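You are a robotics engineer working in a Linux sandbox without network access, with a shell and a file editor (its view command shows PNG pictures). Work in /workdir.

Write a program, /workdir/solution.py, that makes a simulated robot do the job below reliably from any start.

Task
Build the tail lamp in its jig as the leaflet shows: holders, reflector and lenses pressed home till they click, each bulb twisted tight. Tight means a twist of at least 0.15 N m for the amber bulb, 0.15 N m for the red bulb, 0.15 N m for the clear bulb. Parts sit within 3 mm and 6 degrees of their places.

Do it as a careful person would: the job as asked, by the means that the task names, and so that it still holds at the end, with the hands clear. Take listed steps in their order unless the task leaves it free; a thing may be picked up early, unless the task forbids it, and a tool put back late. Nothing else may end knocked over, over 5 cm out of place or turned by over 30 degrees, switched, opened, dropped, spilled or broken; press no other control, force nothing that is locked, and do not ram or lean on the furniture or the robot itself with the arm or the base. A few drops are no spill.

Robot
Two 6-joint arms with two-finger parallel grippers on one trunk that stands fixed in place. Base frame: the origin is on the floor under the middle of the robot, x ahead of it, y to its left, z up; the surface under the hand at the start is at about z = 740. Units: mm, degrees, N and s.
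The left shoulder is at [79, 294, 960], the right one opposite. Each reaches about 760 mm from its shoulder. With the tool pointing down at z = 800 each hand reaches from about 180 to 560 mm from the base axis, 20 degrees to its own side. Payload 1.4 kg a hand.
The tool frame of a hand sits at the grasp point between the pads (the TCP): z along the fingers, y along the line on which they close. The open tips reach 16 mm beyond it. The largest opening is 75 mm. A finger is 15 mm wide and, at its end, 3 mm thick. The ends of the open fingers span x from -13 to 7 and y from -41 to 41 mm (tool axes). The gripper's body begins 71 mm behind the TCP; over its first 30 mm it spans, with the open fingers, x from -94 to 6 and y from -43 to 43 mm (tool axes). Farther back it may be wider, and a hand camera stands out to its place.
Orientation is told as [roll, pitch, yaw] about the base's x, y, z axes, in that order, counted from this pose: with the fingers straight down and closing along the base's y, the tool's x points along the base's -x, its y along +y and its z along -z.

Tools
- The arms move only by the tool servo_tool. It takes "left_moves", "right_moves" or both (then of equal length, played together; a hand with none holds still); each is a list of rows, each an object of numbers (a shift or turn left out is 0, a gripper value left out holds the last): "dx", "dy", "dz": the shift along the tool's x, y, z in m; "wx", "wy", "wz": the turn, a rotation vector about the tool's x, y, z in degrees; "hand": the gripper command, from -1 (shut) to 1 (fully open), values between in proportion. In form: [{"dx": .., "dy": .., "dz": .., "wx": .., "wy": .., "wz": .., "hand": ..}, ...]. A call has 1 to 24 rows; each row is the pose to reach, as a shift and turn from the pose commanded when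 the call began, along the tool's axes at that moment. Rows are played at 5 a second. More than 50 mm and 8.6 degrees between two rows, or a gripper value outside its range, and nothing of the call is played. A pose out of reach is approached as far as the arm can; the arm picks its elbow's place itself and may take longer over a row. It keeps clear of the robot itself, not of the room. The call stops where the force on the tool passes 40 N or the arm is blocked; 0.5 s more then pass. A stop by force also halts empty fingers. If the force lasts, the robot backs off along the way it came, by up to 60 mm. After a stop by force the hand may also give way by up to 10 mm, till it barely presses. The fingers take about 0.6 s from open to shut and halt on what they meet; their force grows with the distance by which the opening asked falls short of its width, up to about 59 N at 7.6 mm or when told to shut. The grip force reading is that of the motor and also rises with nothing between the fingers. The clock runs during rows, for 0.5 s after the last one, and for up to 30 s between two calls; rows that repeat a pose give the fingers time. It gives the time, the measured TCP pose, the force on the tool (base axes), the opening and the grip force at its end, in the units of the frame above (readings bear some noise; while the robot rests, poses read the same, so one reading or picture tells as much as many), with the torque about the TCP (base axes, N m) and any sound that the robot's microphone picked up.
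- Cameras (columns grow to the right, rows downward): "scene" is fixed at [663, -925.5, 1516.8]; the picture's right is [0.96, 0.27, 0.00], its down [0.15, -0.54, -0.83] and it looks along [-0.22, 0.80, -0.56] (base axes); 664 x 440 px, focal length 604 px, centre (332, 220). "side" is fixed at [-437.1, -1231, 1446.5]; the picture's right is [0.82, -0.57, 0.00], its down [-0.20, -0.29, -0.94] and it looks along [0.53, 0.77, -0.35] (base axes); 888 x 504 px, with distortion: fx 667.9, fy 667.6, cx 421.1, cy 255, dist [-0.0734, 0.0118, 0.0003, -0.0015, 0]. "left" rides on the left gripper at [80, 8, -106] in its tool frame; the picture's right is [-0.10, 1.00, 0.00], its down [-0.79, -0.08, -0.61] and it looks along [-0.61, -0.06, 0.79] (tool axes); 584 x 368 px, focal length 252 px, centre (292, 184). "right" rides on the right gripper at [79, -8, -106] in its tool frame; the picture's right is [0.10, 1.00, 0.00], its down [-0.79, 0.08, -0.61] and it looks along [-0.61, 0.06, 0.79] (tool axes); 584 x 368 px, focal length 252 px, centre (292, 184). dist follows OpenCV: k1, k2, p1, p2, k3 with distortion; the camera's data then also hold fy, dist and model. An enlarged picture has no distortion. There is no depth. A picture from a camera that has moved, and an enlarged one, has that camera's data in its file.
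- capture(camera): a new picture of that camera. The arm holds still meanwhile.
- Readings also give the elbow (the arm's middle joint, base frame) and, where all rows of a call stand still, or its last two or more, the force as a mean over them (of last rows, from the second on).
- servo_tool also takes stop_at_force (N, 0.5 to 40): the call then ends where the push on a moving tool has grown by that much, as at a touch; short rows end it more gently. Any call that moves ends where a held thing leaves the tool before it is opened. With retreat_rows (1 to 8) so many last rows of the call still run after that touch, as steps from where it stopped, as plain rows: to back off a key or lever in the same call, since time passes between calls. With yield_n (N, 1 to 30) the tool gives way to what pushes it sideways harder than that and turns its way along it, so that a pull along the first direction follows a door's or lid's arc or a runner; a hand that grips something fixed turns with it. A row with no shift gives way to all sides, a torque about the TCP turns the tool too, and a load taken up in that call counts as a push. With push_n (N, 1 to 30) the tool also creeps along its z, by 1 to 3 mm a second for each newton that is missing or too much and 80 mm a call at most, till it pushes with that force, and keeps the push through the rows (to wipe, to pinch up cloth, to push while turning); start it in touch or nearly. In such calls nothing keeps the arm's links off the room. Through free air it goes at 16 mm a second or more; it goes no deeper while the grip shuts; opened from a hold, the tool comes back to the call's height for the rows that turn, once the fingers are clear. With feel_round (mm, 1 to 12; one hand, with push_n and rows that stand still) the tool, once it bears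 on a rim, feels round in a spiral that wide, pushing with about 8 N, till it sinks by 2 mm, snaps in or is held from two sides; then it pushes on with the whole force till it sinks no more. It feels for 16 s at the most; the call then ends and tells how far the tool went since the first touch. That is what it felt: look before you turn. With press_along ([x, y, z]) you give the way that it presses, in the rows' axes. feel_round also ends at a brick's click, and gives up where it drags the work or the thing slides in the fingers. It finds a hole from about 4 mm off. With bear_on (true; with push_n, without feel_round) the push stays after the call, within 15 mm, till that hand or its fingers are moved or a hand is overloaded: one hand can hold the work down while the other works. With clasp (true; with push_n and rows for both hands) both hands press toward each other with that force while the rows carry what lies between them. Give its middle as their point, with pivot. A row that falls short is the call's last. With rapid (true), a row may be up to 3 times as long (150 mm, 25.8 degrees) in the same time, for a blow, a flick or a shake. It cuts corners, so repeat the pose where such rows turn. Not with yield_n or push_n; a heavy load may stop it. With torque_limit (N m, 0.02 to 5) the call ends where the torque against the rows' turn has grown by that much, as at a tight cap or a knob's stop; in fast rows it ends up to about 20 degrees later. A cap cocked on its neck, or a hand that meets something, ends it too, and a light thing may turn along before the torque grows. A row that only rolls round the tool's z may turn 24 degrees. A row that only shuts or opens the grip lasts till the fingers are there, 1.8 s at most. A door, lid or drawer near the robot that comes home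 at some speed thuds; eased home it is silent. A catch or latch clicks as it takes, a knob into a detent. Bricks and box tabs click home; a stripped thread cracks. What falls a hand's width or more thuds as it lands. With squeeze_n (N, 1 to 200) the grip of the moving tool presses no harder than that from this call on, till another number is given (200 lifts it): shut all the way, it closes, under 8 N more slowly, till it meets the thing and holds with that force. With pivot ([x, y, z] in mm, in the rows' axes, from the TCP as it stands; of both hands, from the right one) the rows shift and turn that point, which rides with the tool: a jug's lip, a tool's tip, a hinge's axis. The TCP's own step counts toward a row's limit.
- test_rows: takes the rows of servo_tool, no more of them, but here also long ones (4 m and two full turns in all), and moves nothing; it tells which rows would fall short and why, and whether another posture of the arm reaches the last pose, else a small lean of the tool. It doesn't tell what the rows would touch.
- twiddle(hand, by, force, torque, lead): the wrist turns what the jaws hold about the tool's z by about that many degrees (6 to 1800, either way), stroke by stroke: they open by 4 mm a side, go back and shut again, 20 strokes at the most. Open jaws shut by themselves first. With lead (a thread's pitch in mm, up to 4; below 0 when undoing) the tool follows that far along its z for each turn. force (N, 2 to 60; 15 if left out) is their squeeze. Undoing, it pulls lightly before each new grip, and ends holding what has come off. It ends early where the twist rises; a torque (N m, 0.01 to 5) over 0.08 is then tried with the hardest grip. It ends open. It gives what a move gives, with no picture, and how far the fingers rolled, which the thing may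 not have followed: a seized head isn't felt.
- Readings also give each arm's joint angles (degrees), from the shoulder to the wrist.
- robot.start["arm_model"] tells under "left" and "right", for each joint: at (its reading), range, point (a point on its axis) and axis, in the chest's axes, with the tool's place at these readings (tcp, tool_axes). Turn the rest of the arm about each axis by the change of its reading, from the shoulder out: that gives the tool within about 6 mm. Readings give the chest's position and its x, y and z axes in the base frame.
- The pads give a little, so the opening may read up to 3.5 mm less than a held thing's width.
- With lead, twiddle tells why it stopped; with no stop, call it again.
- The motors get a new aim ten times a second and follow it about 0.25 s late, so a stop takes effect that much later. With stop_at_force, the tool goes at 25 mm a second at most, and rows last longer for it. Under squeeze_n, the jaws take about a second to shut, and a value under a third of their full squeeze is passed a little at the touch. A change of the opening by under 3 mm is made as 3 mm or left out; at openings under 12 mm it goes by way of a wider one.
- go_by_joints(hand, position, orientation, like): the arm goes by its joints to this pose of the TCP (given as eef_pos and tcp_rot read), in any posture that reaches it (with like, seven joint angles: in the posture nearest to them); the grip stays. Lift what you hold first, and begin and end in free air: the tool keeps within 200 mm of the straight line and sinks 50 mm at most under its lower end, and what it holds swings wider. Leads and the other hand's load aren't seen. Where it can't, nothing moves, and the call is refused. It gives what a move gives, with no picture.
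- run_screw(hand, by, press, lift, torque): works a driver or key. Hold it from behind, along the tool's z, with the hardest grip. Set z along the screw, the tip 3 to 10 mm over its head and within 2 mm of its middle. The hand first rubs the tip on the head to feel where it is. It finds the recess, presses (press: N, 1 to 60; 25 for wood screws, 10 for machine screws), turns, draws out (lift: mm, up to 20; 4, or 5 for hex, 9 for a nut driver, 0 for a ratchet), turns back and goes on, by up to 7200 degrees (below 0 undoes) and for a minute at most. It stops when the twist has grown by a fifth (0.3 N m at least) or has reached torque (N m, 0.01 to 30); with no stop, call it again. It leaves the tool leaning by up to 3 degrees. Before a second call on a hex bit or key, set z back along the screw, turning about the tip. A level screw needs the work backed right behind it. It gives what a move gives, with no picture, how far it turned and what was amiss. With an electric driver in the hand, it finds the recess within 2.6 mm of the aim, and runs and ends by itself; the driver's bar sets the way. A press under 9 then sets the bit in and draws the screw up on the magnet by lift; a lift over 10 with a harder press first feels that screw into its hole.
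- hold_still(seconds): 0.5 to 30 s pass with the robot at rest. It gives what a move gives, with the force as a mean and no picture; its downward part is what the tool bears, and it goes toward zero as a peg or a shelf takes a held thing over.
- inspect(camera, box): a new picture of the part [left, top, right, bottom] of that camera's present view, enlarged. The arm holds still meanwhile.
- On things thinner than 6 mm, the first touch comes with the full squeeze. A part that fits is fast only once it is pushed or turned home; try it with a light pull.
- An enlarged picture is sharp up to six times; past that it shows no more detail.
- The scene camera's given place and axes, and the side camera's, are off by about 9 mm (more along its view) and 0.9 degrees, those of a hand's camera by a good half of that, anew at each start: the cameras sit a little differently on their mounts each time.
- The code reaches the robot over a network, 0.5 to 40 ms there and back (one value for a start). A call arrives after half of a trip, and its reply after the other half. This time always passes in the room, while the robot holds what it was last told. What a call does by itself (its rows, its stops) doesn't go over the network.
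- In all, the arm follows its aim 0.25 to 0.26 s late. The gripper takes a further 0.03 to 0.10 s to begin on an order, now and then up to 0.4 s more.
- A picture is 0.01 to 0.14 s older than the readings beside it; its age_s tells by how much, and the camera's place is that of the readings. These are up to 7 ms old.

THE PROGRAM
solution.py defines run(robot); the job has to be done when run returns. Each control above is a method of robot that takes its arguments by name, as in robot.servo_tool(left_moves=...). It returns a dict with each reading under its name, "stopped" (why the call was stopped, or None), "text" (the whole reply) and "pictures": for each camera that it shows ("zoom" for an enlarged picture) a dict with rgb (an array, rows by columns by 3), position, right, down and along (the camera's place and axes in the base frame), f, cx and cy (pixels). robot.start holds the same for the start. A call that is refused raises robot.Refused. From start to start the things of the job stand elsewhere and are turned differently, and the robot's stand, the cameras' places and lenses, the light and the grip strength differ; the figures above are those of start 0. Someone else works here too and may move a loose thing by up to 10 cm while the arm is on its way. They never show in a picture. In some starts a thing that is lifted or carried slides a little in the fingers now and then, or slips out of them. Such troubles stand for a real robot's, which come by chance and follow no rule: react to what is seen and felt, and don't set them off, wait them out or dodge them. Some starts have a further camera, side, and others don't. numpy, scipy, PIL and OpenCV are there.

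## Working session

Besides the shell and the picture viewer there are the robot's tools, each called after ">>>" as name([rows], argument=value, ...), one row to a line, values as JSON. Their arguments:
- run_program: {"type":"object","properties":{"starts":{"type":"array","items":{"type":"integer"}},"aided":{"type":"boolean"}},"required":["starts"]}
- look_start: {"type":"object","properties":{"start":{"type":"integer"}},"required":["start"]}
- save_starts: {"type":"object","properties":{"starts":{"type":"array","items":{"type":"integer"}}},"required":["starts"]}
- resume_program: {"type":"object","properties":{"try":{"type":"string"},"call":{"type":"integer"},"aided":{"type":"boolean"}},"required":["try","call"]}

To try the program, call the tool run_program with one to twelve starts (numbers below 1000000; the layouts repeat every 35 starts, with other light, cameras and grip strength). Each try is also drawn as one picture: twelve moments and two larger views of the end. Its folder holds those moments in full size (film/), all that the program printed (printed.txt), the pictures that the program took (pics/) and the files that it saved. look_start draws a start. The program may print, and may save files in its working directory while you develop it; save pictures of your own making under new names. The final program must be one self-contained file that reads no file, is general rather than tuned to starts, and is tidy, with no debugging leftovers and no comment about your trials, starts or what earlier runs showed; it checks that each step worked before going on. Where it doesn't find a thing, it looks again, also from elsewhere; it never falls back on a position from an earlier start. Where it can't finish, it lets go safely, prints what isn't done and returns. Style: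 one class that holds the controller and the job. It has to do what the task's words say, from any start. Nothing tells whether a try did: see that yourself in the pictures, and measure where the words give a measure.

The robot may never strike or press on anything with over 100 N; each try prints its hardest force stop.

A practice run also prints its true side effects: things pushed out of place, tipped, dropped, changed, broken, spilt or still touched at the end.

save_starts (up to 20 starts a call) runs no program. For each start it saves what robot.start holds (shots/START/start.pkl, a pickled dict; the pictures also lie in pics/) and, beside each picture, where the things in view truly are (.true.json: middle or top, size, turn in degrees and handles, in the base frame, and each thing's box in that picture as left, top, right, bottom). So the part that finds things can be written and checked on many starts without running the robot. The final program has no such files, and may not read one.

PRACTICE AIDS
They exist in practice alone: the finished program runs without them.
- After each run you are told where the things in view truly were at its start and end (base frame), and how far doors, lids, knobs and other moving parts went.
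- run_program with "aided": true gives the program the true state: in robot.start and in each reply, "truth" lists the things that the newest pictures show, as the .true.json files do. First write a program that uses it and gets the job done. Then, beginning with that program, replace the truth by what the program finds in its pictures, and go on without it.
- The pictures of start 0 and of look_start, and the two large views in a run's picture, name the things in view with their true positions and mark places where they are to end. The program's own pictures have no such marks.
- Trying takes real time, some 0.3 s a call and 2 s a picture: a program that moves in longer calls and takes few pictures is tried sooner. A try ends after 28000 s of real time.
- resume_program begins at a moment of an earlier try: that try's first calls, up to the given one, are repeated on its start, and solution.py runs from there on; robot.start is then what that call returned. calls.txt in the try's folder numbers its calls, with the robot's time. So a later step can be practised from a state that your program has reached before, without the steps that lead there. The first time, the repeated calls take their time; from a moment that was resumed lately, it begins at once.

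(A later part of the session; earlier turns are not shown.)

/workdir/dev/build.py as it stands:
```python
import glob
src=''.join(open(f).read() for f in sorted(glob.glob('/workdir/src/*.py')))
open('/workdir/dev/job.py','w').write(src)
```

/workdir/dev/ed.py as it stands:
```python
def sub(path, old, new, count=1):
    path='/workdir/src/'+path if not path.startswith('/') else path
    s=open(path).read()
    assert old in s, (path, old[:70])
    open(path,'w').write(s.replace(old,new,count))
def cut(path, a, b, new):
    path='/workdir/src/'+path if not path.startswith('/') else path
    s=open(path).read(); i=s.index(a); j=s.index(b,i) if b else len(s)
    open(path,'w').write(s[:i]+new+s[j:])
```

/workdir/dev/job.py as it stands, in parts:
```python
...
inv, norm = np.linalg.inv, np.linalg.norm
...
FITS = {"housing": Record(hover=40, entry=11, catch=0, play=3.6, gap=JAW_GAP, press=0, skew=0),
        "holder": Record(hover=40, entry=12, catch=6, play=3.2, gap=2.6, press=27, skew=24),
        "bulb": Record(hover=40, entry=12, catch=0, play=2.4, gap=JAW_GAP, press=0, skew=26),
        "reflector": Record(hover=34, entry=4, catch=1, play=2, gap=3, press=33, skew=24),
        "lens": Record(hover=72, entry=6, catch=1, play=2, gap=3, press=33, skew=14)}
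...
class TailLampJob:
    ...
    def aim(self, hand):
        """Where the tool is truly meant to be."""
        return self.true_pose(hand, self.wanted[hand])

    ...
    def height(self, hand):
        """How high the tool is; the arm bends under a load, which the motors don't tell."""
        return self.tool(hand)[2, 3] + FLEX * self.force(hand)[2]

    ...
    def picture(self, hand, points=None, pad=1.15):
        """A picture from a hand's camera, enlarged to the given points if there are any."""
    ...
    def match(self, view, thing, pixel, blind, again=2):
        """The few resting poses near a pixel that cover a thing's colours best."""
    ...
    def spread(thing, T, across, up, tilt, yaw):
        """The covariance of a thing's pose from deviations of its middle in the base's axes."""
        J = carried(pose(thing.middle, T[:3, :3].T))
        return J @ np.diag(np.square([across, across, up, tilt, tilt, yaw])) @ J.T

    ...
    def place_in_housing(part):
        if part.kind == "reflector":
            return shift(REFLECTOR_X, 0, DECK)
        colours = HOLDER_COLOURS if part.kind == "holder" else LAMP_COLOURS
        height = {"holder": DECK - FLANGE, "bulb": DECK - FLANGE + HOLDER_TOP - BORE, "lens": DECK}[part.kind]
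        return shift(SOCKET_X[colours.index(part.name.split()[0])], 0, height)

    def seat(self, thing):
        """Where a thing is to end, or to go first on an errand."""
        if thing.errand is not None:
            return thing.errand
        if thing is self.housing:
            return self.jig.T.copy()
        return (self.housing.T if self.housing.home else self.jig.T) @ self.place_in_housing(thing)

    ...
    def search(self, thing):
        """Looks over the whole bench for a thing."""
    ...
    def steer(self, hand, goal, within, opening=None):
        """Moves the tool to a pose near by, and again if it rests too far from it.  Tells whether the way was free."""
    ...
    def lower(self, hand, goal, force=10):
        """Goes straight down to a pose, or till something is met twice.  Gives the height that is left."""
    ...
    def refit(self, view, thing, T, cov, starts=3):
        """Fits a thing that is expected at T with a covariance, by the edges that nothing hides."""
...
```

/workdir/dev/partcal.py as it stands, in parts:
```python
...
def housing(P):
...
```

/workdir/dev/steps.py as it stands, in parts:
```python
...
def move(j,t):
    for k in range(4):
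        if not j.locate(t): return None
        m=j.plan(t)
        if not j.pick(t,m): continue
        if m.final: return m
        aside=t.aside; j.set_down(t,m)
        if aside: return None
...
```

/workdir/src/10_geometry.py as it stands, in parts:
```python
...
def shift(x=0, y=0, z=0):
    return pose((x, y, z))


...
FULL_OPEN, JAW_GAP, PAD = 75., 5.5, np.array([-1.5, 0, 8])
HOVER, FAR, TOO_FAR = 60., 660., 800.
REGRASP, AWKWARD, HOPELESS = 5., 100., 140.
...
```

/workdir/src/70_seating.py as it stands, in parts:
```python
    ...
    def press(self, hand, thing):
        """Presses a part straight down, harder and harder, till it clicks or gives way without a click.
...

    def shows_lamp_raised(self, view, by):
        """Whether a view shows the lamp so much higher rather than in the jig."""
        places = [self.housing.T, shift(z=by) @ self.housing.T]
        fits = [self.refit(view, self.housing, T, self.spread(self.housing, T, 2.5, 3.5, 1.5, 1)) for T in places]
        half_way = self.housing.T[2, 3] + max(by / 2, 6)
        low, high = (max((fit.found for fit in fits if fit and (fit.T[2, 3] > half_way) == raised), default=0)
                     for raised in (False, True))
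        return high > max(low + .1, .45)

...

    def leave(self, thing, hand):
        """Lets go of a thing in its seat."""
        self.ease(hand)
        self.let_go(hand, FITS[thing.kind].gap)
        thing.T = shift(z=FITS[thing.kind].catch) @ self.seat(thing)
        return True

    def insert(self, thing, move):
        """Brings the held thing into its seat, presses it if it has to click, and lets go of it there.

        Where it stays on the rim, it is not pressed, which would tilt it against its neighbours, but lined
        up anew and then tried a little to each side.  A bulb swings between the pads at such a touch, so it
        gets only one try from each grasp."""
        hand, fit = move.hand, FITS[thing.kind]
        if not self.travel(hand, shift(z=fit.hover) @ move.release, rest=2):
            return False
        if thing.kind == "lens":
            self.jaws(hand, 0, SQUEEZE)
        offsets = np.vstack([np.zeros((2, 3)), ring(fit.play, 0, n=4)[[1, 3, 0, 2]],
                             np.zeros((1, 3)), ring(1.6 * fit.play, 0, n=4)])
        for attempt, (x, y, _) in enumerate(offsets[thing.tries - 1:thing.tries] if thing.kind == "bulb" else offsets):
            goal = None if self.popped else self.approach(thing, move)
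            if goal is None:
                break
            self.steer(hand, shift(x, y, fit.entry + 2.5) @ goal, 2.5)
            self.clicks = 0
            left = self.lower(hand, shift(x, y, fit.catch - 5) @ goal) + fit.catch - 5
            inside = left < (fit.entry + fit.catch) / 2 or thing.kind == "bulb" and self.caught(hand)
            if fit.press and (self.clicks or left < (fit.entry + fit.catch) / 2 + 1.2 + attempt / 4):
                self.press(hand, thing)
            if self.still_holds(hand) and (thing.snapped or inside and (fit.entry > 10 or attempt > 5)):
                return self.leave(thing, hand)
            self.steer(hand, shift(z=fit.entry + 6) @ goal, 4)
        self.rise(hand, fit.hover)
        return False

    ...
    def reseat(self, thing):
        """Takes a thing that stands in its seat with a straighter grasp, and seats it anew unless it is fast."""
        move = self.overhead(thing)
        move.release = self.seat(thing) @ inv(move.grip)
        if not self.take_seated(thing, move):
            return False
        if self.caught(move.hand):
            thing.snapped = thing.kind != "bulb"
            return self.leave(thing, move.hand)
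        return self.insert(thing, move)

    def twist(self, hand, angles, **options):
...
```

>>> run_program(starts=[3024,3025,3026,3027], aided=true)

```text
start 3024: the program ran to its end; ended at 926 s after 695 calls; force stops 0; side effects: none; picture: runs/073_start3024/film.png
truly, at the start (base frame, mm): tail lamp housing middle [350.0, 50.0, 752.0], turned 114.0 degrees; green bulb holder middle [646.0, -118.0, 755.0], turned 17.0 degrees; blue bulb holder middle [414.0, -124.0, 755.0], turned 98.0 degrees; yellow bulb holder middle [449.0, -250.0, 765.0], turned -45.0 degrees; amber bulb middle [311.0, -136.0, 751.0], turned 141.0 degrees; red bulb middle [333.0, -332.0, 751.0], turned 152.0 degrees; clear bulb middle [587.0, 62.0, 751.0], turned 126.0 degrees; red reflector middle [302.0, -189.0, 747.0], turned -81.0 degrees; amber lens middle [440.0, 309.0, 768.0], turned 96.0 degrees; red lens middle [564.0, 257.0, 768.0], turned -94.0 degrees; clear lens middle [321.0, 281.0, 768.0], turned -8.0 degrees; orange lead middle [327.0, -505.0, 743.0]; white lead middle [416.0, -505.0, 743.0]; orange plug middle [306.0, -603.0, 747.0], turned -180.0 degrees; orange plug middle [348.0, -603.0, 747.0], turned -180.0 degrees; white plug middle [394.0, -603.0, 747.0], turned -180.0 degrees
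truly, at the end (base frame, mm): tail lamp housing middle [499.0, 51.0, 760.0], turned -90.0 degrees; green bulb holder middle [499.0, 137.0, 769.0], turned 26.0 degrees; blue bulb holder middle [499.0, 75.0, 769.0], turned 70.0 degrees; yellow bulb holder middle [499.0, 13.0, 769.0], turned -51.0 degrees; amber bulb middle [499.0, 137.0, 792.0], turned 102.0 degrees; red bulb middle [499.0, 75.0, 792.0], turned 64.0 degrees; clear bulb middle [499.0, 13.0, 792.0], turned 122.0 degrees; red reflector middle [499.0, -43.0, 773.0], turned 90.0 degrees; amber lens middle [499.0, 137.0, 795.0], turned -90.0 degrees; red lens middle [499.0, 75.0, 795.0], turned 180.0 degrees; clear lens middle [499.0, 13.0, 795.0], turned 1.0 degrees; orange lead middle [327.0, -505.0, 743.0]; bulb board middle [444.0, -246.0, 751.0], turned -90.0 degrees; white lead middle [416.0, -505.0, 743.0]; orange plug middle [306.0, -603.0, 747.0], turned -180.0 degrees; orange plug middle [348.0, -603.0, 747.0], turned -180.0 degrees
The tail lamp is built.

start 3025: the program ran to its end; ended at 826 s after 630 calls; force stops 0; side effects: none; picture: runs/073_start3025/film.png
truly, at the start (base frame, mm): tail lamp housing middle [304.0, 192.0, 752.0], turned 112.0 degrees; green bulb holder middle [545.0, 2.0, 755.0], turned -34.0 degrees; blue bulb holder middle [402.0, -157.0, 765.0], turned -139.0 degrees; yellow bulb holder middle [487.0, -269.0, 755.0], turned -178.0 degrees; amber bulb middle [268.0, -90.0, 751.0], turned 56.0 degrees; red bulb middle [428.0, 30.0, 759.0], turned 149.0 degrees; clear bulb middle [335.0, -31.0, 751.0], turned 172.0 degrees; red reflector middle [554.0, 90.0, 747.0], turned 87.0 degrees; amber lens middle [402.0, 470.0, 768.0],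 turned 146.0 degrees; red lens middle [549.0, 178.0, 768.0], turned -66.0 degrees; clear lens middle [280.0, 413.0, 768.0], turned -54.0 degrees; orange lead middle [277.0, -455.0, 743.0]; white lead middle [365.0, -455.0, 743.0]; orange plug middle [298.0, -553.0, 747.0], turned 180.0 degrees; green lead middle [453.0, -455.0, 743.0]; white plug middle [344.0, -553.0, 747.0], turned -180.0 degrees
truly, at the end (base frame, mm): tail lamp housing middle [449.0, 101.0, 760.0], turned -90.0 degrees; green bulb holder middle [449.0, 187.0, 769.0], turned -78.0 degrees; blue bulb holder middle [449.0, 124.0, 770.0], turned -154.0 degrees; yellow bulb holder middle [449.0, 63.0, 769.0], turned -168.0 degrees; amber bulb middle [449.0, 187.0, 792.0], turned 5.0 degrees; red bulb middle [449.0, 123.0, 793.0], turned 78.0 degrees; clear bulb middle [449.0, 63.0, 792.0], turned 130.0 degrees; red reflector middle [450.0, 7.0, 773.0], turned 90.0 degrees; amber lens middle [449.0, 187.0, 795.0], turned 90.0 degrees; red lens middle [449.0, 125.0, 795.0], turned -180.0 degrees; clear lens middle [449.0, 63.0, 795.0], turned 90.0 degrees; orange lead middle [277.0, -455.0, 743.0]; white lead middle [365.0, -455.0, 743.0]; orange plug middle [256.0, -553.0, 747.0], turned -180.0 degrees; orange plug middle [298.0, -553.0, 747.0], turned 180.0 degrees; green lead middle [453.0, -455.0, 743.0]
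The tail lamp is built.

start 3026: the program ran to its end; ended at 1430 s after 980 calls; force stops 0; side effects: none; picture: runs/073_start3026/film.png
truly, at the start (base frame, mm): tail lamp housing middle [522.0, 464.0, 752.0], turned -81.0 degrees; green bulb holder middle [757.0, -39.0, 755.0], turned -127.0 degrees; blue bulb holder middle [548.0, 88.0, 763.0], turned 129.0 degrees; yellow bulb holder middle [432.0, 2.0, 755.0], turned -37.0 degrees; amber bulb middle [486.0, -131.0, 761.0], turned 97.0 degrees; red bulb middle [479.0, -214.0, 751.0], turned 138.0 degrees; clear bulb middle [557.0, -32.0, 751.0], turned -127.0 degrees; red reflector middle [577.0, -270.0, 747.0], turned -85.0 degrees; amber lens middle [621.0, 336.0, 768.0], turned 167.0 degrees; red lens middle [415.0, 365.0, 768.0], turned 70.0 degrees; clear lens middle [411.0, 499.0, 768.0], turned 128.0 degrees; orange lead middle [377.0, -405.0, 743.0]; orange plug middle [356.0, -503.0, 747.0], turned -180.0 degrees; orange plug middle [398.0, -503.0, 747.0], turned 180.0 degrees; white lead middle [465.0, -405.0, 743.0]; white plug middle [444.0, -503.0, 747.0], turned -180.0 degrees
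truly, at the end (base frame, mm): tail lamp housing middle [550.0, 150.0, 760.0], turned -90.0 degrees; green bulb holder middle [550.0, 236.0, 769.0], turned -58.0 degrees; blue bulb holder middle [550.0, 174.0, 769.0], turned -141.0 degrees; yellow bulb holder middle [550.0, 112.0, 769.0], turned -55.0 degrees; amber bulb middle [484.0, -132.0, 761.0], turned 98.0 degrees; red bulb middle [478.0, -215.0, 751.0], turned 139.0 degrees; clear bulb middle [557.0, -32.0, 751.0], turned -127.0 degrees; red reflector middle [577.0, -270.0, 747.0], turned -85.0 degrees; amber lens middle [621.0, 336.0, 768.0], turned 167.0 degrees; red lens middle [395.0, 177.0, 768.0], turned 108.0 degrees; clear lens middle [411.0, 499.0, 768.0], turned 128.0 degrees; orange lead middle [377.0, -405.0, 743.0]; orange plug middle [356.0, -503.0, 747.0], turned -180.0 degrees; white lead middle [465.0, -405.0, 743.0]; orange plug middle [398.0, -503.0, 747.0], turned 180.0 degrees; white plug middle [444.0, -503.0, 747.0], turned -180.0 degrees
Not done: yellow holder, amber bulb, red bulb, clear bulb, reflector, amber lens, red lens, clear lens

start 3027: the program ran to its end; ended at 1547 s after 1328 calls; force stops 0; side effects: none; picture: runs/073_start3027/film.png
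truly, at the start (base frame, mm): tail lamp housing middle [354.0, 38.0, 752.0], turned -86.0 degrees; green bulb holder middle [400.0, -171.0, 755.0], turned 169.0 degrees; blue bulb holder middle [306.0, -379.0, 755.0], turned -123.0 degrees; yellow bulb holder middle [516.0, -68.0, 763.0], turned -42.0 degrees; amber bulb middle [561.0, -181.0, 754.0], turned 58.0 degrees; red bulb middle [310.0, -227.0, 751.0], turned 121.0 degrees; clear bulb middle [459.0, -254.0, 755.0], turned 120.0 degrees; red reflector middle [484.0, -447.0, 747.0], turned 151.0 degrees; amber lens middle [547.0, 307.0, 768.0], turned -54.0 degrees; red lens middle [529.0, 208.0, 768.0], turned -29.0 degrees; clear lens middle [445.0, 286.0, 768.0], turned -2.0 degrees; bulb board middle [443.0, -327.0, 751.0], turned -91.0 degrees
truly, at the end (base frame, mm): tail lamp housing middle [499.0, -50.0, 760.0], turned -90.0 degrees; green bulb holder middle [500.0, 36.0, 769.0], turned -109.0 degrees; blue bulb holder middle [499.0, -26.0, 769.0], turned 179.0 degrees; yellow bulb holder middle [499.0, -88.0, 769.0], turned 60.0 degrees; amber bulb middle [500.0, 36.0, 792.0], turned 10.0 degrees; red bulb middle [499.0, -26.0, 792.0], turned 63.0 degrees; clear bulb middle [499.0, -88.0, 792.0], turned 66.0 degrees; red reflector middle [381.0, -6.0, 747.0], turned 0.0 degrees; amber lens middle [547.0, 307.0, 768.0], turned -54.0 degrees; red lens middle [529.0, 208.0, 768.0], turned -29.0 degrees; clear lens middle [445.0, 286.0, 768.0], turned -2.0 degrees; bulb board middle [443.0, -327.0, 751.0], turned -91.0 degrees; orange lead middle [327.0, -605.0, 743.0]; white lead middle [415.0, -605.0, 743.0]; green lead middle [503.0, -605.0, 743.0]
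Not done: reflector, amber lens, red lens, clear lens
```

```bash
cd /workdir; cp dev/fallback_070.py solution.py; for d in runs/073*; do echo "== $d"; grep "^TEST\|^= caught\|^= reseat\|refit housing" $d/log.txt | awk '/^TEST/{printf "\n%s %s %s: ",$2,$3,$4; on=1; next} /refit housing/{a=b; match($0,/found[0-9.]+/); b=substr($0,RSTART+5,RLENGTH-5); match($0,/ d\[[^]]*\]/); split(substr($0,RSTART+3,RLENGTH-4),d," "); b=b"/"d[3]; next} on&&/caught/{printf "[%s %s] caught %s ",a,b,$4} on&&/reseat/{printf "reseat %s",$(NF-2); on=0}'; echo; done; dev/sm.sh 073 | cut -c1-700
```

```text
== runs/073_start3024

green holder really_snapped=False: [0.90/4.7 0.73/-5.4] caught False reseat True
blue holder really_snapped=True: [0.54/11.8 0.81/-0.2] caught True reseat True
yellow holder really_snapped=False: [0.58/8.9 0.43/-5.5] caught False reseat True
reflector really_snapped=True : [0.52/5.9 0.64/-1.] caught True reseat True
amber lens really_snapped=False: [0.89/0.5 0.90/-11.3] caught False reseat True
red lens really_snapped=True: reseat False
clear lens really_snapped=False: [0.97/-0.5 0.97/-13.1] caught False reseat True
== runs/073_start3025

green holder really_snapped=True: [0.66/9.5 0.68/-5.3] caught True reseat True
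blue holder really_snapped=False: [0.80/12.4 0.79/-6.2] caught True reseat True
yellow holder really_snapped=True: [0.46/6.3 0.59/-3.6] caught True reseat True
reflector really_snapped=False : [0.81/-0.4 0.81/-10.1] caught False reseat True
amber lens really_snapped=False: [0.75/-1. 0.75/-13.7] caught False reseat True
red lens really_snapped=True: [0.68/6.9 0.93/2.6] caught True reseat True
clear lens really_snapped=False: [1.00/-0.8 1.00/-12.9] caught False reseat True
== runs/073_start3026

green holder really_snapped=False: [0.72/6.7 0.61/-4.6] caught False reseat False
blue holder really_snapped=True: [0.53/3.2 0.83/-2.8] caught True reseat True
yellow holder really_snapped=False: [0.70/4.7 0.55/-6.4] caught False reseat False
== runs/073_start3027

green holder really_snapped=False: [0.89/3.6 0.56/-10.2] caught False reseat True
blue holder really_snapped=True: [0.53/9.5 0.77/-3.6] caught True reseat True
yellow holder really_snapped=False: [0.71/6.3 0.67/-9.1] caught False reseat True
reflector really_snapped=True : [0.86/5. 0.86/-3.3] caught False reseat True
== 073_start3024 The tail lamp is built.
sight_seated housing! #93; sight_seated housing! #96; sight_seated housing! #99; check_housing ! #99; install housing! #99; caught ! #162; caught ! #255; plan clear bulb right lean42 cost26.3; insert reflector x3; caught ! #542; sight_seated red lens! #593; reseat red lens! #593; install red lens! #593; push_home red lens True #612; insert clear lens x3; caught ! #671 
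== 073_start3025 The tail lamp is built.
SLID red bulb [-6.4  0.4  0.5  3.1 -0.3 14.1] #81; pick green holder! #117; caught ! #435; insert reflector x4; STOP #475; insert amber lens! #475; install amber lens! #475; caught ! #512; caught ! #606 
== 073_start3026 Not done: yellow holder, amber bulb, red bulb, clear bulb, reflector, amber lens
pick housing! #92; plan green holder right lean0 cost999.0; plan red lens left lean0 cost37.1; plan red lens right lean-64 cost32.1; plan red lens right lean-64 cost32.0; caught ! #227; insert green holder x11; insert green holder! #298; reseat green holder! #298; install green holder! #298; check_housing ! #315; caught ! #436; lineup None; insert yellow holder x3; insert yellow holder! #452; reseat yellow holder! #452; install yellow holder! #452; sight_seated housing! #471; sight_seated housing! #474; sight_seated housing! #477; check_housing ! #477; plan yellow holder left lean90 cost26.9; lineup None; insert yellow holder! #551; install yellow holder! #551; SLID yellow holder [ 3.  -0.8 
== 073_start3027 Not done: reflector, amber lens, red lens, clear lens
plan amber bulb right lean-102 cost26.4; caught ! #170; pick blue holder! #202; caught ! #282; caught ! #324; insert amber bulb! #326; install amber bulb! #326; SLID clear bulb [ -0.5  -0.    1.5   0.3 -20.9   2.4] #439; caught ! #530; insert reflector x8; install reflector! #619; push_home reflector True #639; caught ! #647; insert reflector x8; install reflector! #724; push_home reflector True #744; caught ! #753; insert reflector x8; install reflector! #844; push_home reflector True #864; caught ! #872; insert reflector x8; install reflector! #941; push_home reflector True #960; caught ! #969; insert reflector x9; install reflector! #1064; push_home reflector True #1084 ...
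```

```bash
cd /workdir; show(){ grep -v "^ refit jig\|^ accept\|^= overhead\|^= sight" runs/073_start$1/log.txt | awk -v a="$2" -v n=$3 '$0 ~ a && !d {p=1; d=1} p&&c<n {print; c++}' | sed 's/stopped in row/ROW/; s/([a-z]* hand)://' | cut -c1-140; echo; }; show 3026 "TEST green" 26; show 3025 "TEST blue" 17; grep -c "heard: snap" runs/073*/log.txt;  grep "heard" runs/073_start3026/log.txt runs/073_start3025/log.txt | cut -c6-120
```

```text
TEST green holder really_snapped=False
  #221 t330 l5  at[549.4 237.5 832.5] F[2.6 0.  0.6] M0.03 w55.4 g0 
 refit green holder q0.66 found0.94 col0.70 n306 d[0.8 0.5 0.3] rot[-0.5 -0.3 -0.1] #222 true[550.0, 236.0, 773.0] tilt1 mine[550.7 237.2 77
  #223 t332 l2 stop12 at[552.1 238.4 825.4] F[-0.6  0.6  0.6] M0.02 w36.3 g0 
  #224 t334 l8 stop10 at[552.1 238.3 796. ] F[-0.3  0.2  1. ] M0.02 w36.3 g0 
 lower left1.0 None
  #225 t335 l1 sque50.0 at[551.9 238.7 794.7] F[-3.3  0.4  1.1] M0.01 w24.3 g54 
  #226 t336 l2 stop12 at[551.4 238.4 805.1] F[ 1.8  0.2 -1.8] M0.0 w24.1 g54 
 refit housing q0.50 found0.72 col0.69 n336 d[-0.3  1.2  6.7] rot[-0.3  1.2 -0. ] #227 true[549.0, 150.0, 765.0] tilt2 mine[549.4 151.  766.
 refit housing q0.41 found0.61 col0.67 n321 d[ 0.1  1.  -4.6] rot[-0.  -1.8  0.1] #227 true[549.0, 150.0, 765.0] tilt2 mine[549.7 150.8 771.
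= caught  -> False #227 t336
  #229 t338 l6  at[549.4 238.  830.1] F[ 0.1 -0.4  1.1] M-0.04 w24.1 g54 
 refit green holder q0.75 found0.86 col0.87 n241 d[ 0.   1.6 -1.3] rot[-0.9  2.  -0. ] #230 true[549.0, 237.0, 809.0] tilt4 mine[549.8 238. 
 lineup green holder est[ 0.4  1.3 41.8] tilt2 err[2.9 6.3 7.1] ttilt4 #230
  #231 t339 l2 stop12 at[548.6 237.9 827.6] F[ 1.5 -1.3 -1.5] M0.03 w24.1 g54 
  #232 t341 l3 stop12 at[548.  237.2 810.5] F[-1.  -0.2  6.8] M0.04 w24.1 g54 
  #233 t342 l2 stop12 at[547.6 238.1 809. ] F[-2.  -1.4 14.8] M-0.02 w24.0 g54 
  #234 t343 l1  at[548.5 238.7 813.3] F[ 1.2 -0.3 -1.2] M-0.03 w24.0 g54 
 refit green holder q0.77 found0.90 col0.85 n238 d[ 0.3  1.6 -0.9] rot[-0.3  1.5 -0. ] #235 true[548.0, 234.0, 791.0] tilt0 mine[549.  237.9
 lineup green holder est[-1.1 -1.1 24.6] tilt1 err[2.4 6.9 7.9] ttilt0 #235
  #236 t344 l1  at[551.4 238.7 829.4] F[-1.5 -0.1  0. ] M0.0 w24.0 g54 
  #237 t345 l2 stop12 at[551.7 238.9 829.9] F[-3.4  0.7  0.1] M0.0 w24.0 g54 
  #238 t347 l3 stop12 at[550.1 239.5 810.7] F[-0.9 -0.7  6. ] M0.01 w24.0 g54 
  #239 t348 l2 stop12 at[549.8 238.7 810.7] F[ 0.8 -1.1 11.4] M-0.02 w24.0 g54 
  #240 t348 l1  at[551.5 239.1 814.3] F[ 1.8  0.1 -1.4] M0.01 w24.0 g54 
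 refit green holder q0.75 found0.87 col0.86 n239 d[ 0.2  1.7 -0.8] rot[-0.4  1.4  0. ] #241 true[551.0, 235.0, 793.0] tilt0 mine[552.  238.3

TEST blue holder really_snapped=False
  #192 t249 l7  at[446.5 125.8 836.2] F[-2.   1.6  0.6] M0.0 w55.5 g0 
 refit blue holder q0.67 found0.95 col0.71 n306 d[ 0.5 -0.1  1.2] rot[-1.3  2.   0. ] #193 true[448.0, 123.0, 775.0] tilt3 mine[447.2 125.6 
  #194 t251 l2 stop12 at[448.3 126.3 826.5] F[0.5 0.7 1.4] M0.02 w36.3 g0 
  #195 t253 l8 stop10 at[448.8 126.3 797. ] F[-0.6 -0.6  0.7] M-0.01 w36.3 g0 
 lower left1.6 None
  #196 t254 l1 sque50.0 at[449.1 126.7 796.8] F[-0.7 -0.5  4.2] M0.0 w23.7 g50 
  #197 t256 l3 stop12 at[447.9 127.7 808.8] F[ 1.1 -1.  -2.5] M0.02 w23.7 g50 
 refit housing q0.60 found0.80 col0.75 n688 d[-0.9  3.5 12.4] rot[-0.4 -0.9 -0.2] #198 true[447.0, 101.0, 771.0] tilt0 mine[446.9 104.  771.
 refit housing q0.59 found0.79 col0.75 n678 d[-0.8  3.5 -6.2] rot[-0.3 -1.1 -0.1] #198 true[447.0, 101.0, 771.0] tilt0 mine[447.  104.  772.
  #199 t258 l6 stop10 at[448.7 126.8 795.9] F[-0.6 -0.6  1.8] M-0.02 w23.7 g50 ROW 6  FORCE
  #200 t259 l4 stop10 at[449.9 126.6 795.7] F[-1.7  1.1 -0.8] M0.01 w23.7 g50 ROW 3  FORCE
 lower left11.0 blue holder
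= caught  -> True #200 t259
  #201 t260 l1 sque200 at[448.5 126.9 795. ] F[ 1.6 -0.4  0.1] M0.02 w29.7 g0 
  #202 t261 l2  at[451.7 125.2 837.8] F[-0.3  0.1  0. ] M0.0 w29.7 g0 
= reseat blue holder -> True #202 t261

runs/073_start3024/log.txt:7
runs/073_start3025/log.txt:7
runs/073_start3026/log.txt:3
runs/073_start3027/log.txt:4
073_start3026/log.txt:  #360 t487 l2  at[548.  235.6 785.9] F[ 1.6 -0.4 17.6] M0.03 w24.4 g54 heard: snap
073_start3026/log.txt:  #387 t519 l2  at[547.4 174.3 786.8] F[-0.9  0.5 16.6] M-0.05 w24.1 g54 heard: snap
073_start3026/log.txt:  #466 t615 l4 stop7 at[414.3  60.5 784.6] F[-1.6  1.1 -0.9] M-0.04 w24.0 g54 heard: snap | s
073_start3025/log.txt:  #144 t189 l2  at[446.7 194.1 785.2] F[ 0.3  2.3 15.6] M-0.03 w23.7 g50 heard: snap
073_start3025/log.txt:  #229 t294 r2  at[446.1  59.5 785.3] F[-2.8 -1.4 19.4] M-0.05 w24.3 g50 heard: snap
073_start3025/log.txt:  #343 t454 l2  at[449.9 121.6 812.4] F[ 0.3 -0.1 15. ] M-0.04 w23.7 g50 heard: snap
073_start3025/log.txt:  #457 t606 l2  at[447.   10.9 789.9] F[ 0.2 -1.2 19. ] M-0.01 w44.7 g50 heard: snap
073_start3025/log.txt:  #525 t688 l2  at[447.3 184.9 807.5] F[-0.6  2.4 18.8] M0.06 w55.2 g49 heard: snap
073_start3025/log.txt:  #555 t728 l2  at[448.  129.2 804.8] F[ 1.6 -1.5 21.6] M0.0 w55.2 g48 heard: snap
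073_start3025/log.txt:  #620 t816 l2  at[445.   69.2 802.1] F[ 1.2 -1.8 24.5] M0.13 w55.2 g47 heard: snap
```

```bash
cd /workdir/dev; python3 - <<'EOF'
from ed import sub, cut
cut('70_seating.py', '    def shows_lamp_raised(', '    def leave(', '''    def shows_lamp_raised(self, view, part, by):
        """Whether a view shows the lamp about so much higher at a part's place, rather than in the jig."""
        places = [self.housing.T, shift(z=by) @ self.housing.T]
        fits = [self.refit(view, self.housing, T, self.spread(self.housing, T, 2.5, 3.5, 1.5, 1)) for T in places]
        best = {False: 0, True: 0}
        for fit in filter(None, fits):
            raised = ((fit.T - self.housing.T) @ self.place_in_housing(part))[2, 3] > max(by / 2, 6)
            best[raised] = max(best[raised], fit.found)
        return best[True] > max(best[False] + .1, .45)

    def caught(self, hand):
        """Whether the held part has been right in, so that the lamp rises with it.  It is then put back down."""
        part = self.held[hand]
        seated = shift(z=self.seat(part)[2, 3] - (self.aim(hand) @ part.grip)[2, 3]) @ self.aim(hand)
        self.steer(hand, shift(z=TRIAL_PULL) @ seated, 4)
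        if not self.shows_lamp_raised(self.picture(hand), part, self.height(hand) - seated[2, 3]):
            return False
        self.lower(hand, shift(z=-5) @ seated)
        return True

'''.replace('TRIAL_PULL','LIGHT_PULL'))
sub('10_geometry.py','HOVER, FAR, TOO_FAR = 60., 660., 800.','HOVER, LIGHT_PULL, FAR, TOO_FAR = 60., 20., 660., 800.')
sub('70_seating.py', '''        """Takes a thing that stands in its seat with a straighter grasp, and seats it anew unless it is fast."""
''', '''        """Takes a thing that stands in its seat with a straighter grasp, and seats it anew unless it is fast.

        One that is fast, and bears the whole press without a click, has clicked before."""
''')
sub('70_seating.py', '''        if self.caught(move.hand):
            thing.snapped = thing.kind != "bulb"
            return self.leave(thing, move.hand)
        return self.insert(thing, move)
''', '''        self.clicks = 0
        if not self.caught(move.hand):
            return self.insert(thing, move)
        if FITS[thing.kind].press:
            self.press(move.hand, thing)
            thing.snapped = True
        return self.leave(thing, move.hand)
''')
EOF
cd /workdir; python3 dev/build.py; echo "reseat calls in ordinary runs:"; cat runs/04[4-9]*/log.txt runs/0[56]*/log.txt runs/071_start[3]*/log.txt | grep "^= reseat" | awk '{print $(NF-4), $(NF-2)}' | sort | uniq -c;  grep -v "^ accept" runs/073_start3024/log.txt | sed -n '/= pick housing -> True/,/= install housing -> True/p' | cut -c1-150 | head -50
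```

```text
reseat calls in ordinary runs:
= pick housing -> True #77 t114
  #79 t119 l24  at[497.6  49.6 850.2] F[-1.6  0.5 -1.5] M0.04 w57.6 g54 
  #80 t120 l4  at[497.9  50.2 806.3] F[0.2 0.2 0.3] M-0.04 w57.6 g54 
 refit housing q0.31 found0.44 col0.70 n617 d[-0.  -0.6  0.5] rot[0.  0.7 0.2] #81 true[498.0, -14.0, 796.0] tilt2 mine[497.8  48.3 798.1]
 refit jig q0.75 found1.00 col0.75 n178 d[-0.1  1.4 -0.6] rot[-0.1 -0.   0.1] #81 
 lineup housing est[-0.6 -1.6 39.4] tilt2  #81
  #82 t122 l2 stop12 at[498.3  52.4 806.2] F[-1.1  0.2 -0.8] M0.01 w57.6 g54 
  #83 t124 l3 stop12 at[498.2  52.9 785.1] F[-0.7 -0.7 -0.6] M0.02 w57.6 g54 
 refit housing q0.32 found0.44 col0.73 n610 d[ 0.1 -0.7  0.1] rot[0.  0.2 0.1] #84 true[498.0, -11.0, 777.0] tilt1 mine[498.2  50.4 776.6]
 refit jig q0.76 found1.00 col0.76 n176 d[ 0.   1.3 -0.6] rot[0. 0. 0.] #84 
 lineup housing est[-0.5  0.9 17.9] tilt0  #84
  #85 t126 l2 stop12 at[498.9  50.3 780.3] F[-1.7  0.7 -1. ] M0.0 w57.6 g54 
  #86 t127 l5 stop10 at[499.2  42.1 772. ] F[0.2 0.7 4.4] M0.0 w57.6 g54 stopped in row 5 (left hand): FORCE
  #87 t129 l4 stop10 at[499.9  43.3 772. ] F[-0.2 -0.2  4.2] M-0.04 w57.6 g53 stopped in row 4 (left hand): FORCE
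 lower left10.3 housing
  #88 t130 l2  at[499.7  43.2 772.4] F[ 2.7 -0.1  2.5] M-0.03 w57.6 g54 
  #89 t131 l1 sque200 at[500.2  44.1 772.4] F[-1.3  0.6  0. ] M-0.02 w69.8 g0 
  #90 t132 l2  at[501.   43.4 813.9] F[ 0.8 -0.5 -0.5] M-0.06 w69.8 g0 
= insert housing -> True #90 t132
  #92 t137 l21  at[467.2  66.2 855. ] F[ 1.1 -0.2  0. ] M0.01 w74.6 g0 
 refit jig q0.59 found0.90 col0.65 n525 d[ 0.  -0.7  0.7] rot[-0.2 -0.3 -0.1] #93 
 refit housing q0.11 found0.28 col0.38 n738 d[ 1.8 -1.   1.4] rot[-0.7 -2.1 -1.1] #93 true[500.0, -21.0, 768.0] tilt4 mine[500.5  47.2 761.5]
 refit housing q0.11 found0.30 col0.37 n734 d[2.7 3.2 0.2] rot[-0.9 -2.3 -1. ] #93 true[500.0, -21.0, 768.0] tilt4 mine[501.4  51.4 760.4]
= sight_seated housing -> None #93 t137
  #95 t139 l7  at[479.2  77.6 859.5] F[-2.7  0.5 -0.5] M0.05 w74.6 g0 
 refit jig q0.42 found0.86 col0.48 n324 d[ 0.5  1.  -0.2] rot[-0.6 -0.9 -0. ] #96 
 refit housing q0.13 found0.32 col0.40 n671 d[ 2.  -0.5  1.6] rot[0.8 1.1 0.5] #96 true[500.0, -21.0, 768.0] tilt4 mine[501.2  49.5 760.8]
 refit housing q0.17 found0.38 col0.44 n708 d[ 2.1 -8.4  2.7] rot[ 0.7 -1.8  0.7] #96 true[500.0, -21.0, 768.0] tilt4 mine[501.3  41.7 761.9]
= sight_seated housing -> None #96 t139
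  #98 t144 l17  at[472.6  25.8 858. ] F[ 0.4  0.5 -0.2] M-0.02 w74.6 g0 
 refit jig q0.31 found0.80 col0.38 n515 d[-0.8 -0.  -0.6] rot[-0.4  0.1 -0. ] #99 
 refit housing q0.19 found0.31 col0.59 n682 d[ 1.1 -2.2  2. ] rot[-1.6  2.2  1.2] #99 true[500.0, -21.0, 768.0] tilt4 mine[499.   46.6 760.9]
 refit housing q0.20 found0.31 col0.65 n671 d[ 3.1 -3.2  1.2] rot[-1.5 -3.7  0.4] #99 true[500.0, -21.0, 768.0] tilt4 mine[501.1  45.6 760.1]
= sight_seated housing -> None #99 t144
= check_housing  -> False #99 t144
= install housing -> False #99 t144
= left_standing housing -> False #99 t144
= clear_jig  -> True #99 t144
 plan housing left lean-12 cost1.1 final=True skew0 to[498.6  52.  767.4]
  #101 t148 l18  at[450.7  75.7 878.8] F[ 1.1 -0.7 -0.7] M0.02 w74.6 g0 
 plan housing left lean-24 cost2.1 final=True skew0 to[498.7  53.5 767.6]
  #104 t152 l5  at[457.4   7.5 883.2] F[-1.4  0.9  0.1] M0.0 w74.6 g0 
= locate housing -> True #105 t152
 plan housing left lean-24 cost2.1 final=True skew0 to[498.7  53.5 767.6]
  #107 t157 l15  at[498.7 -16.2 836.2] F[ 0.1  0.5 -0.4] M0.02 w74.6 g0 
 refit housing q0.71 found0.87 col0.82 n525 d[ 1.2  0.4 -0.2] rot[ 0.1 -0.5  0. ] #108 true[500.0, -21.0, 768.0] tilt4 mine[501.1 -21.5 768. ]
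  #109 t159 l4 stop12 at[502.  -16.6 806.5] F[-0.4 -0.3  0.1] M0.04 w68.8 g0 
  #110 t161 l7 stop10 at[502.5 -17.  777.9] F[-0.4  0.   0.7] M0.02 w68.8 g0 
 lower left2.3 None
  #111 t162 l2 stop12 at[503.1 -16.3 773.9] F[-3.8  1.8 -0.5] M0.04 w68.8 g0 
```

```bash
cd /workdir; grep -v "^  #" runs/073_start3024/log.txt | sed -n '/= survey/,/= pick housing -> True/p' | cut -c1-170; grep " accept housing" runs/073_start3024/log.txt | head -1 | cut -c1-170; echo; echo "pick refits of housing: quality/found/colour, error"; for f in runs/0[4-7]*/log.txt; do awk '/^ refit housing/{l=$0} /^= locate housing/{l=""} /^= pick housing/{ if(l!="") print $5, l }' $f; done | python3 -c "
import sys,re,numpy as np
R=[]
for l in sys.stdin:
    m=re.search(r'q([\d.]+) found([\d.]+) col([\d.]+).*true\[(.*?)\].*mine\[(.*?)\]',l)
    if m:
        e=np.linalg.norm((np.array(eval(m[4]))-np.array(m[5].split(),float))[:2]); R.append((l.split()[0],float(m[1]),float(m[2]),float(m[3]),round(float(e))))
print(len(R)); print('wrong',[r for r in R if r[4]>10]); print('lowest right',sorted([r for r in R if r[4]<=10],key=lambda r:r[1])[:14])"
```

```text
= survey  -> True #64 t80
= left_standing housing -> False #64 t80
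= clear_jig  -> True #64 t80
 plan housing left lean12 cost2.4 final=True skew0 to[498.6  49.  767.1]
 accept housing True q0.78 at[349.8  48.8 751.5] tilt1 err[-0.2 -1.2 -0.5] ttilt0 #70
= locate housing -> True #70 t104
 plan housing left lean12 cost2.5 final=True skew0 to[498.6  49.  767.1]
 refit housing q0.27 found0.40 col0.69 n787 d[ 1.3 -0.9  1.4] rot[ 0.1 -0.2 -0.4] #73 true[329.0, 104.0, 752.0] tilt0 mine[351.2  47.9 752.9]
 lower left1.0 None
= pick housing -> True #77 t114
 accept housing True q0.78 at[348.8  49.9 751.9] tilt1 err[-1.2 -0.1 -0.1] ttilt0 #64

pick refits of housing: quality/found/colour, error
124
wrong [('False', 0.01, 0.12, 0.09, 92), ('False', 0.01, 0.1, 0.14, 67), ('False', 0.02, 0.11, 0.19, 73), ('True', 0.27, 0.4, 0.69, 60), ('False', 0.17, 0.32, 0.53, 49)]
lowest right [('False', 0.37, 0.46, 0.79, 3), ('True', 0.38, 0.69, 0.55, 5), ('True', 0.48, 0.61, 0.79, 2), ('False', 0.51, 0.67, 0.76, 3), ('True', 0.6, 0.87, 0.69, 2), ('True', 0.6, 0.73, 0.83, 1), ('True', 0.61, 0.8, 0.76, 3), ('True', 0.62, 0.74, 0.83, 1), ('True', 0.63, 0.82, 0.77, 1), ('True', 0.64, 0.88, 0.73, 1), ('True', 0.64, 0.87, 0.74, 2), ('True', 0.64, 0.76, 0.85, 3), ('True', 0.65, 0.79, 0.82, 2), ('True', 0.65, 0.88, 0.73, 1)]
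```

```bash
cd /workdir; python3 - <<'EOF'
import glob,re,numpy as np
R=[]
for f in sorted(glob.glob('runs/0[4-7]*/log.txt')):
    q={};last=None
    for l in open(f):
        m=re.match(r' accept (.*) True q([\d.]+)',l)
        if m: q[m[1]]=float(m[2])
        if l.startswith('= locate'): last=None
        m=re.match(r' refit (.*) q([\d.]+) found([\d.]+) col([\d.]+).*true\[(.*?)\].*mine\[(.*?)\]',l)
        if m: last=m
        m=re.match(r'= pick (.*) -> (\w+)',l)
        if m and last and last[1]==m[1] and m[1] in q:
            e=np.linalg.norm((np.array(eval(last[5]))-np.array(last[6].split(),float))[:2])
            R.append((m[1],m[2],q[m[1]],float(last[2]),float(last[3]),round(float(e)),f[5:18]))
old=lambda r:not(r[3]<.45*min(r[2],.6) and r[4]<.85)
print(len(R))
for a,b in ((.5,.7),(.55,.7),(.5,.8)):
    new=lambda r:not(r[3]<a*min(r[2],b) and r[4]<.85)
    print(a,b,[r for r in R if old(r) and not new(r)])
print('wrong but accepted',[r for r in R if old(r) and r[5]>10])
EOF
```

```text
1467
0.5 0.7 [('clear lens', 'True', 0.81, 0.32, 0.72, 3, '068_start3017'), ('housing', 'True', 0.78, 0.27, 0.4, 60, '073_start3024'), ('yellow holder', 'False', 0.63, 0.29, 0.41, 2, '073_start3026')]
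0.55 0.7 [('clear lens', 'True', 0.81, 0.32, 0.72, 3, '068_start3017'), ('housing', 'True', 0.78, 0.27, 0.4, 60, '073_start3024'), ('yellow holder', 'False', 0.63, 0.29, 0.41, 2, '073_start3026'), ('yellow holder', 'False', 0.5, 0.25, 0.36, 4, '073_start3026')]
0.5 0.8 [('clear lens', 'True', 0.81, 0.32, 0.72, 3, '068_start3017'), ('housing', 'True', 0.78, 0.27, 0.4, 60, '073_start3024'), ('yellow holder', 'False', 0.63, 0.29, 0.41, 2, '073_start3026')]
wrong but accepted [('housing', 'True', 0.78, 0.27, 0.4, 60, '073_start3024'), ('yellow holder', 'False', 0.51, 0.34, 0.42, 12, '073_start3026'), ('yellow holder', 'False', 0.46, 0.42, 0.51, 12, '073_start3026')]
```

```bash
cd /workdir; ls; wc -l src/*.py; cat dev/final.sh; cat dev/pulltest.py
```

```text
dev
pics
runs
shots
solution.py
src
src_bak1
src_bak10
src_bak11
src_bak2
src_bak3
src_bak4
src_bak5
src_bak6
src_bak7
src_bak8
src_bak9
start0
   514 src/10_geometry.py
   140 src/15_things.py
   199 src/20_arms.py
   251 src/30_sight.py
   112 src/40_room.py
   124 src/45_plan.py
   165 src/50_survey.py
   191 src/60_handling.py
   259 src/70_seating.py
   159 src/80_job.py
  2114 total
#!/bin/bash
cd /workdir; python3 dev/build.py; { cat dev/job.py; printf '\n\ndef run(robot):\n    TailLampJob(robot).run()\n'; } > solution.py
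import sys
sys.path.insert(0,'/workdir/dev')
from harness import *
class T(Dev):
    """First insertion of each clicking part: every other one is left unpressed; all are then taken for unsnapped."""
    n=0
    def insert(s,thing,move):
        first=FITS[thing.kind].press and not hasattr(thing,'tested')
        if not first: return super().insert(thing,move)
        s.n+=1; s.skip=(s.n+int(abs(s.jig.T[1,3])/50+.5))%2==0
        r=super().insert(thing,move); s.skip=False
        if r:
            thing.tested=True; say(f'TEST {thing.name} really_snapped={s.clicks>0}'); thing.snapped=False; s.nopush=True
        return r
    def press(s,hand,thing):
        if getattr(s,'skip',False): thing.snapped=True
        else: super().press(hand,thing)
    def push_home(s,thing):
        if getattr(s,'nopush',False): s.nopush=False; return True
        return super().push_home(thing)
def run(robot):
    T(robot).run()
```

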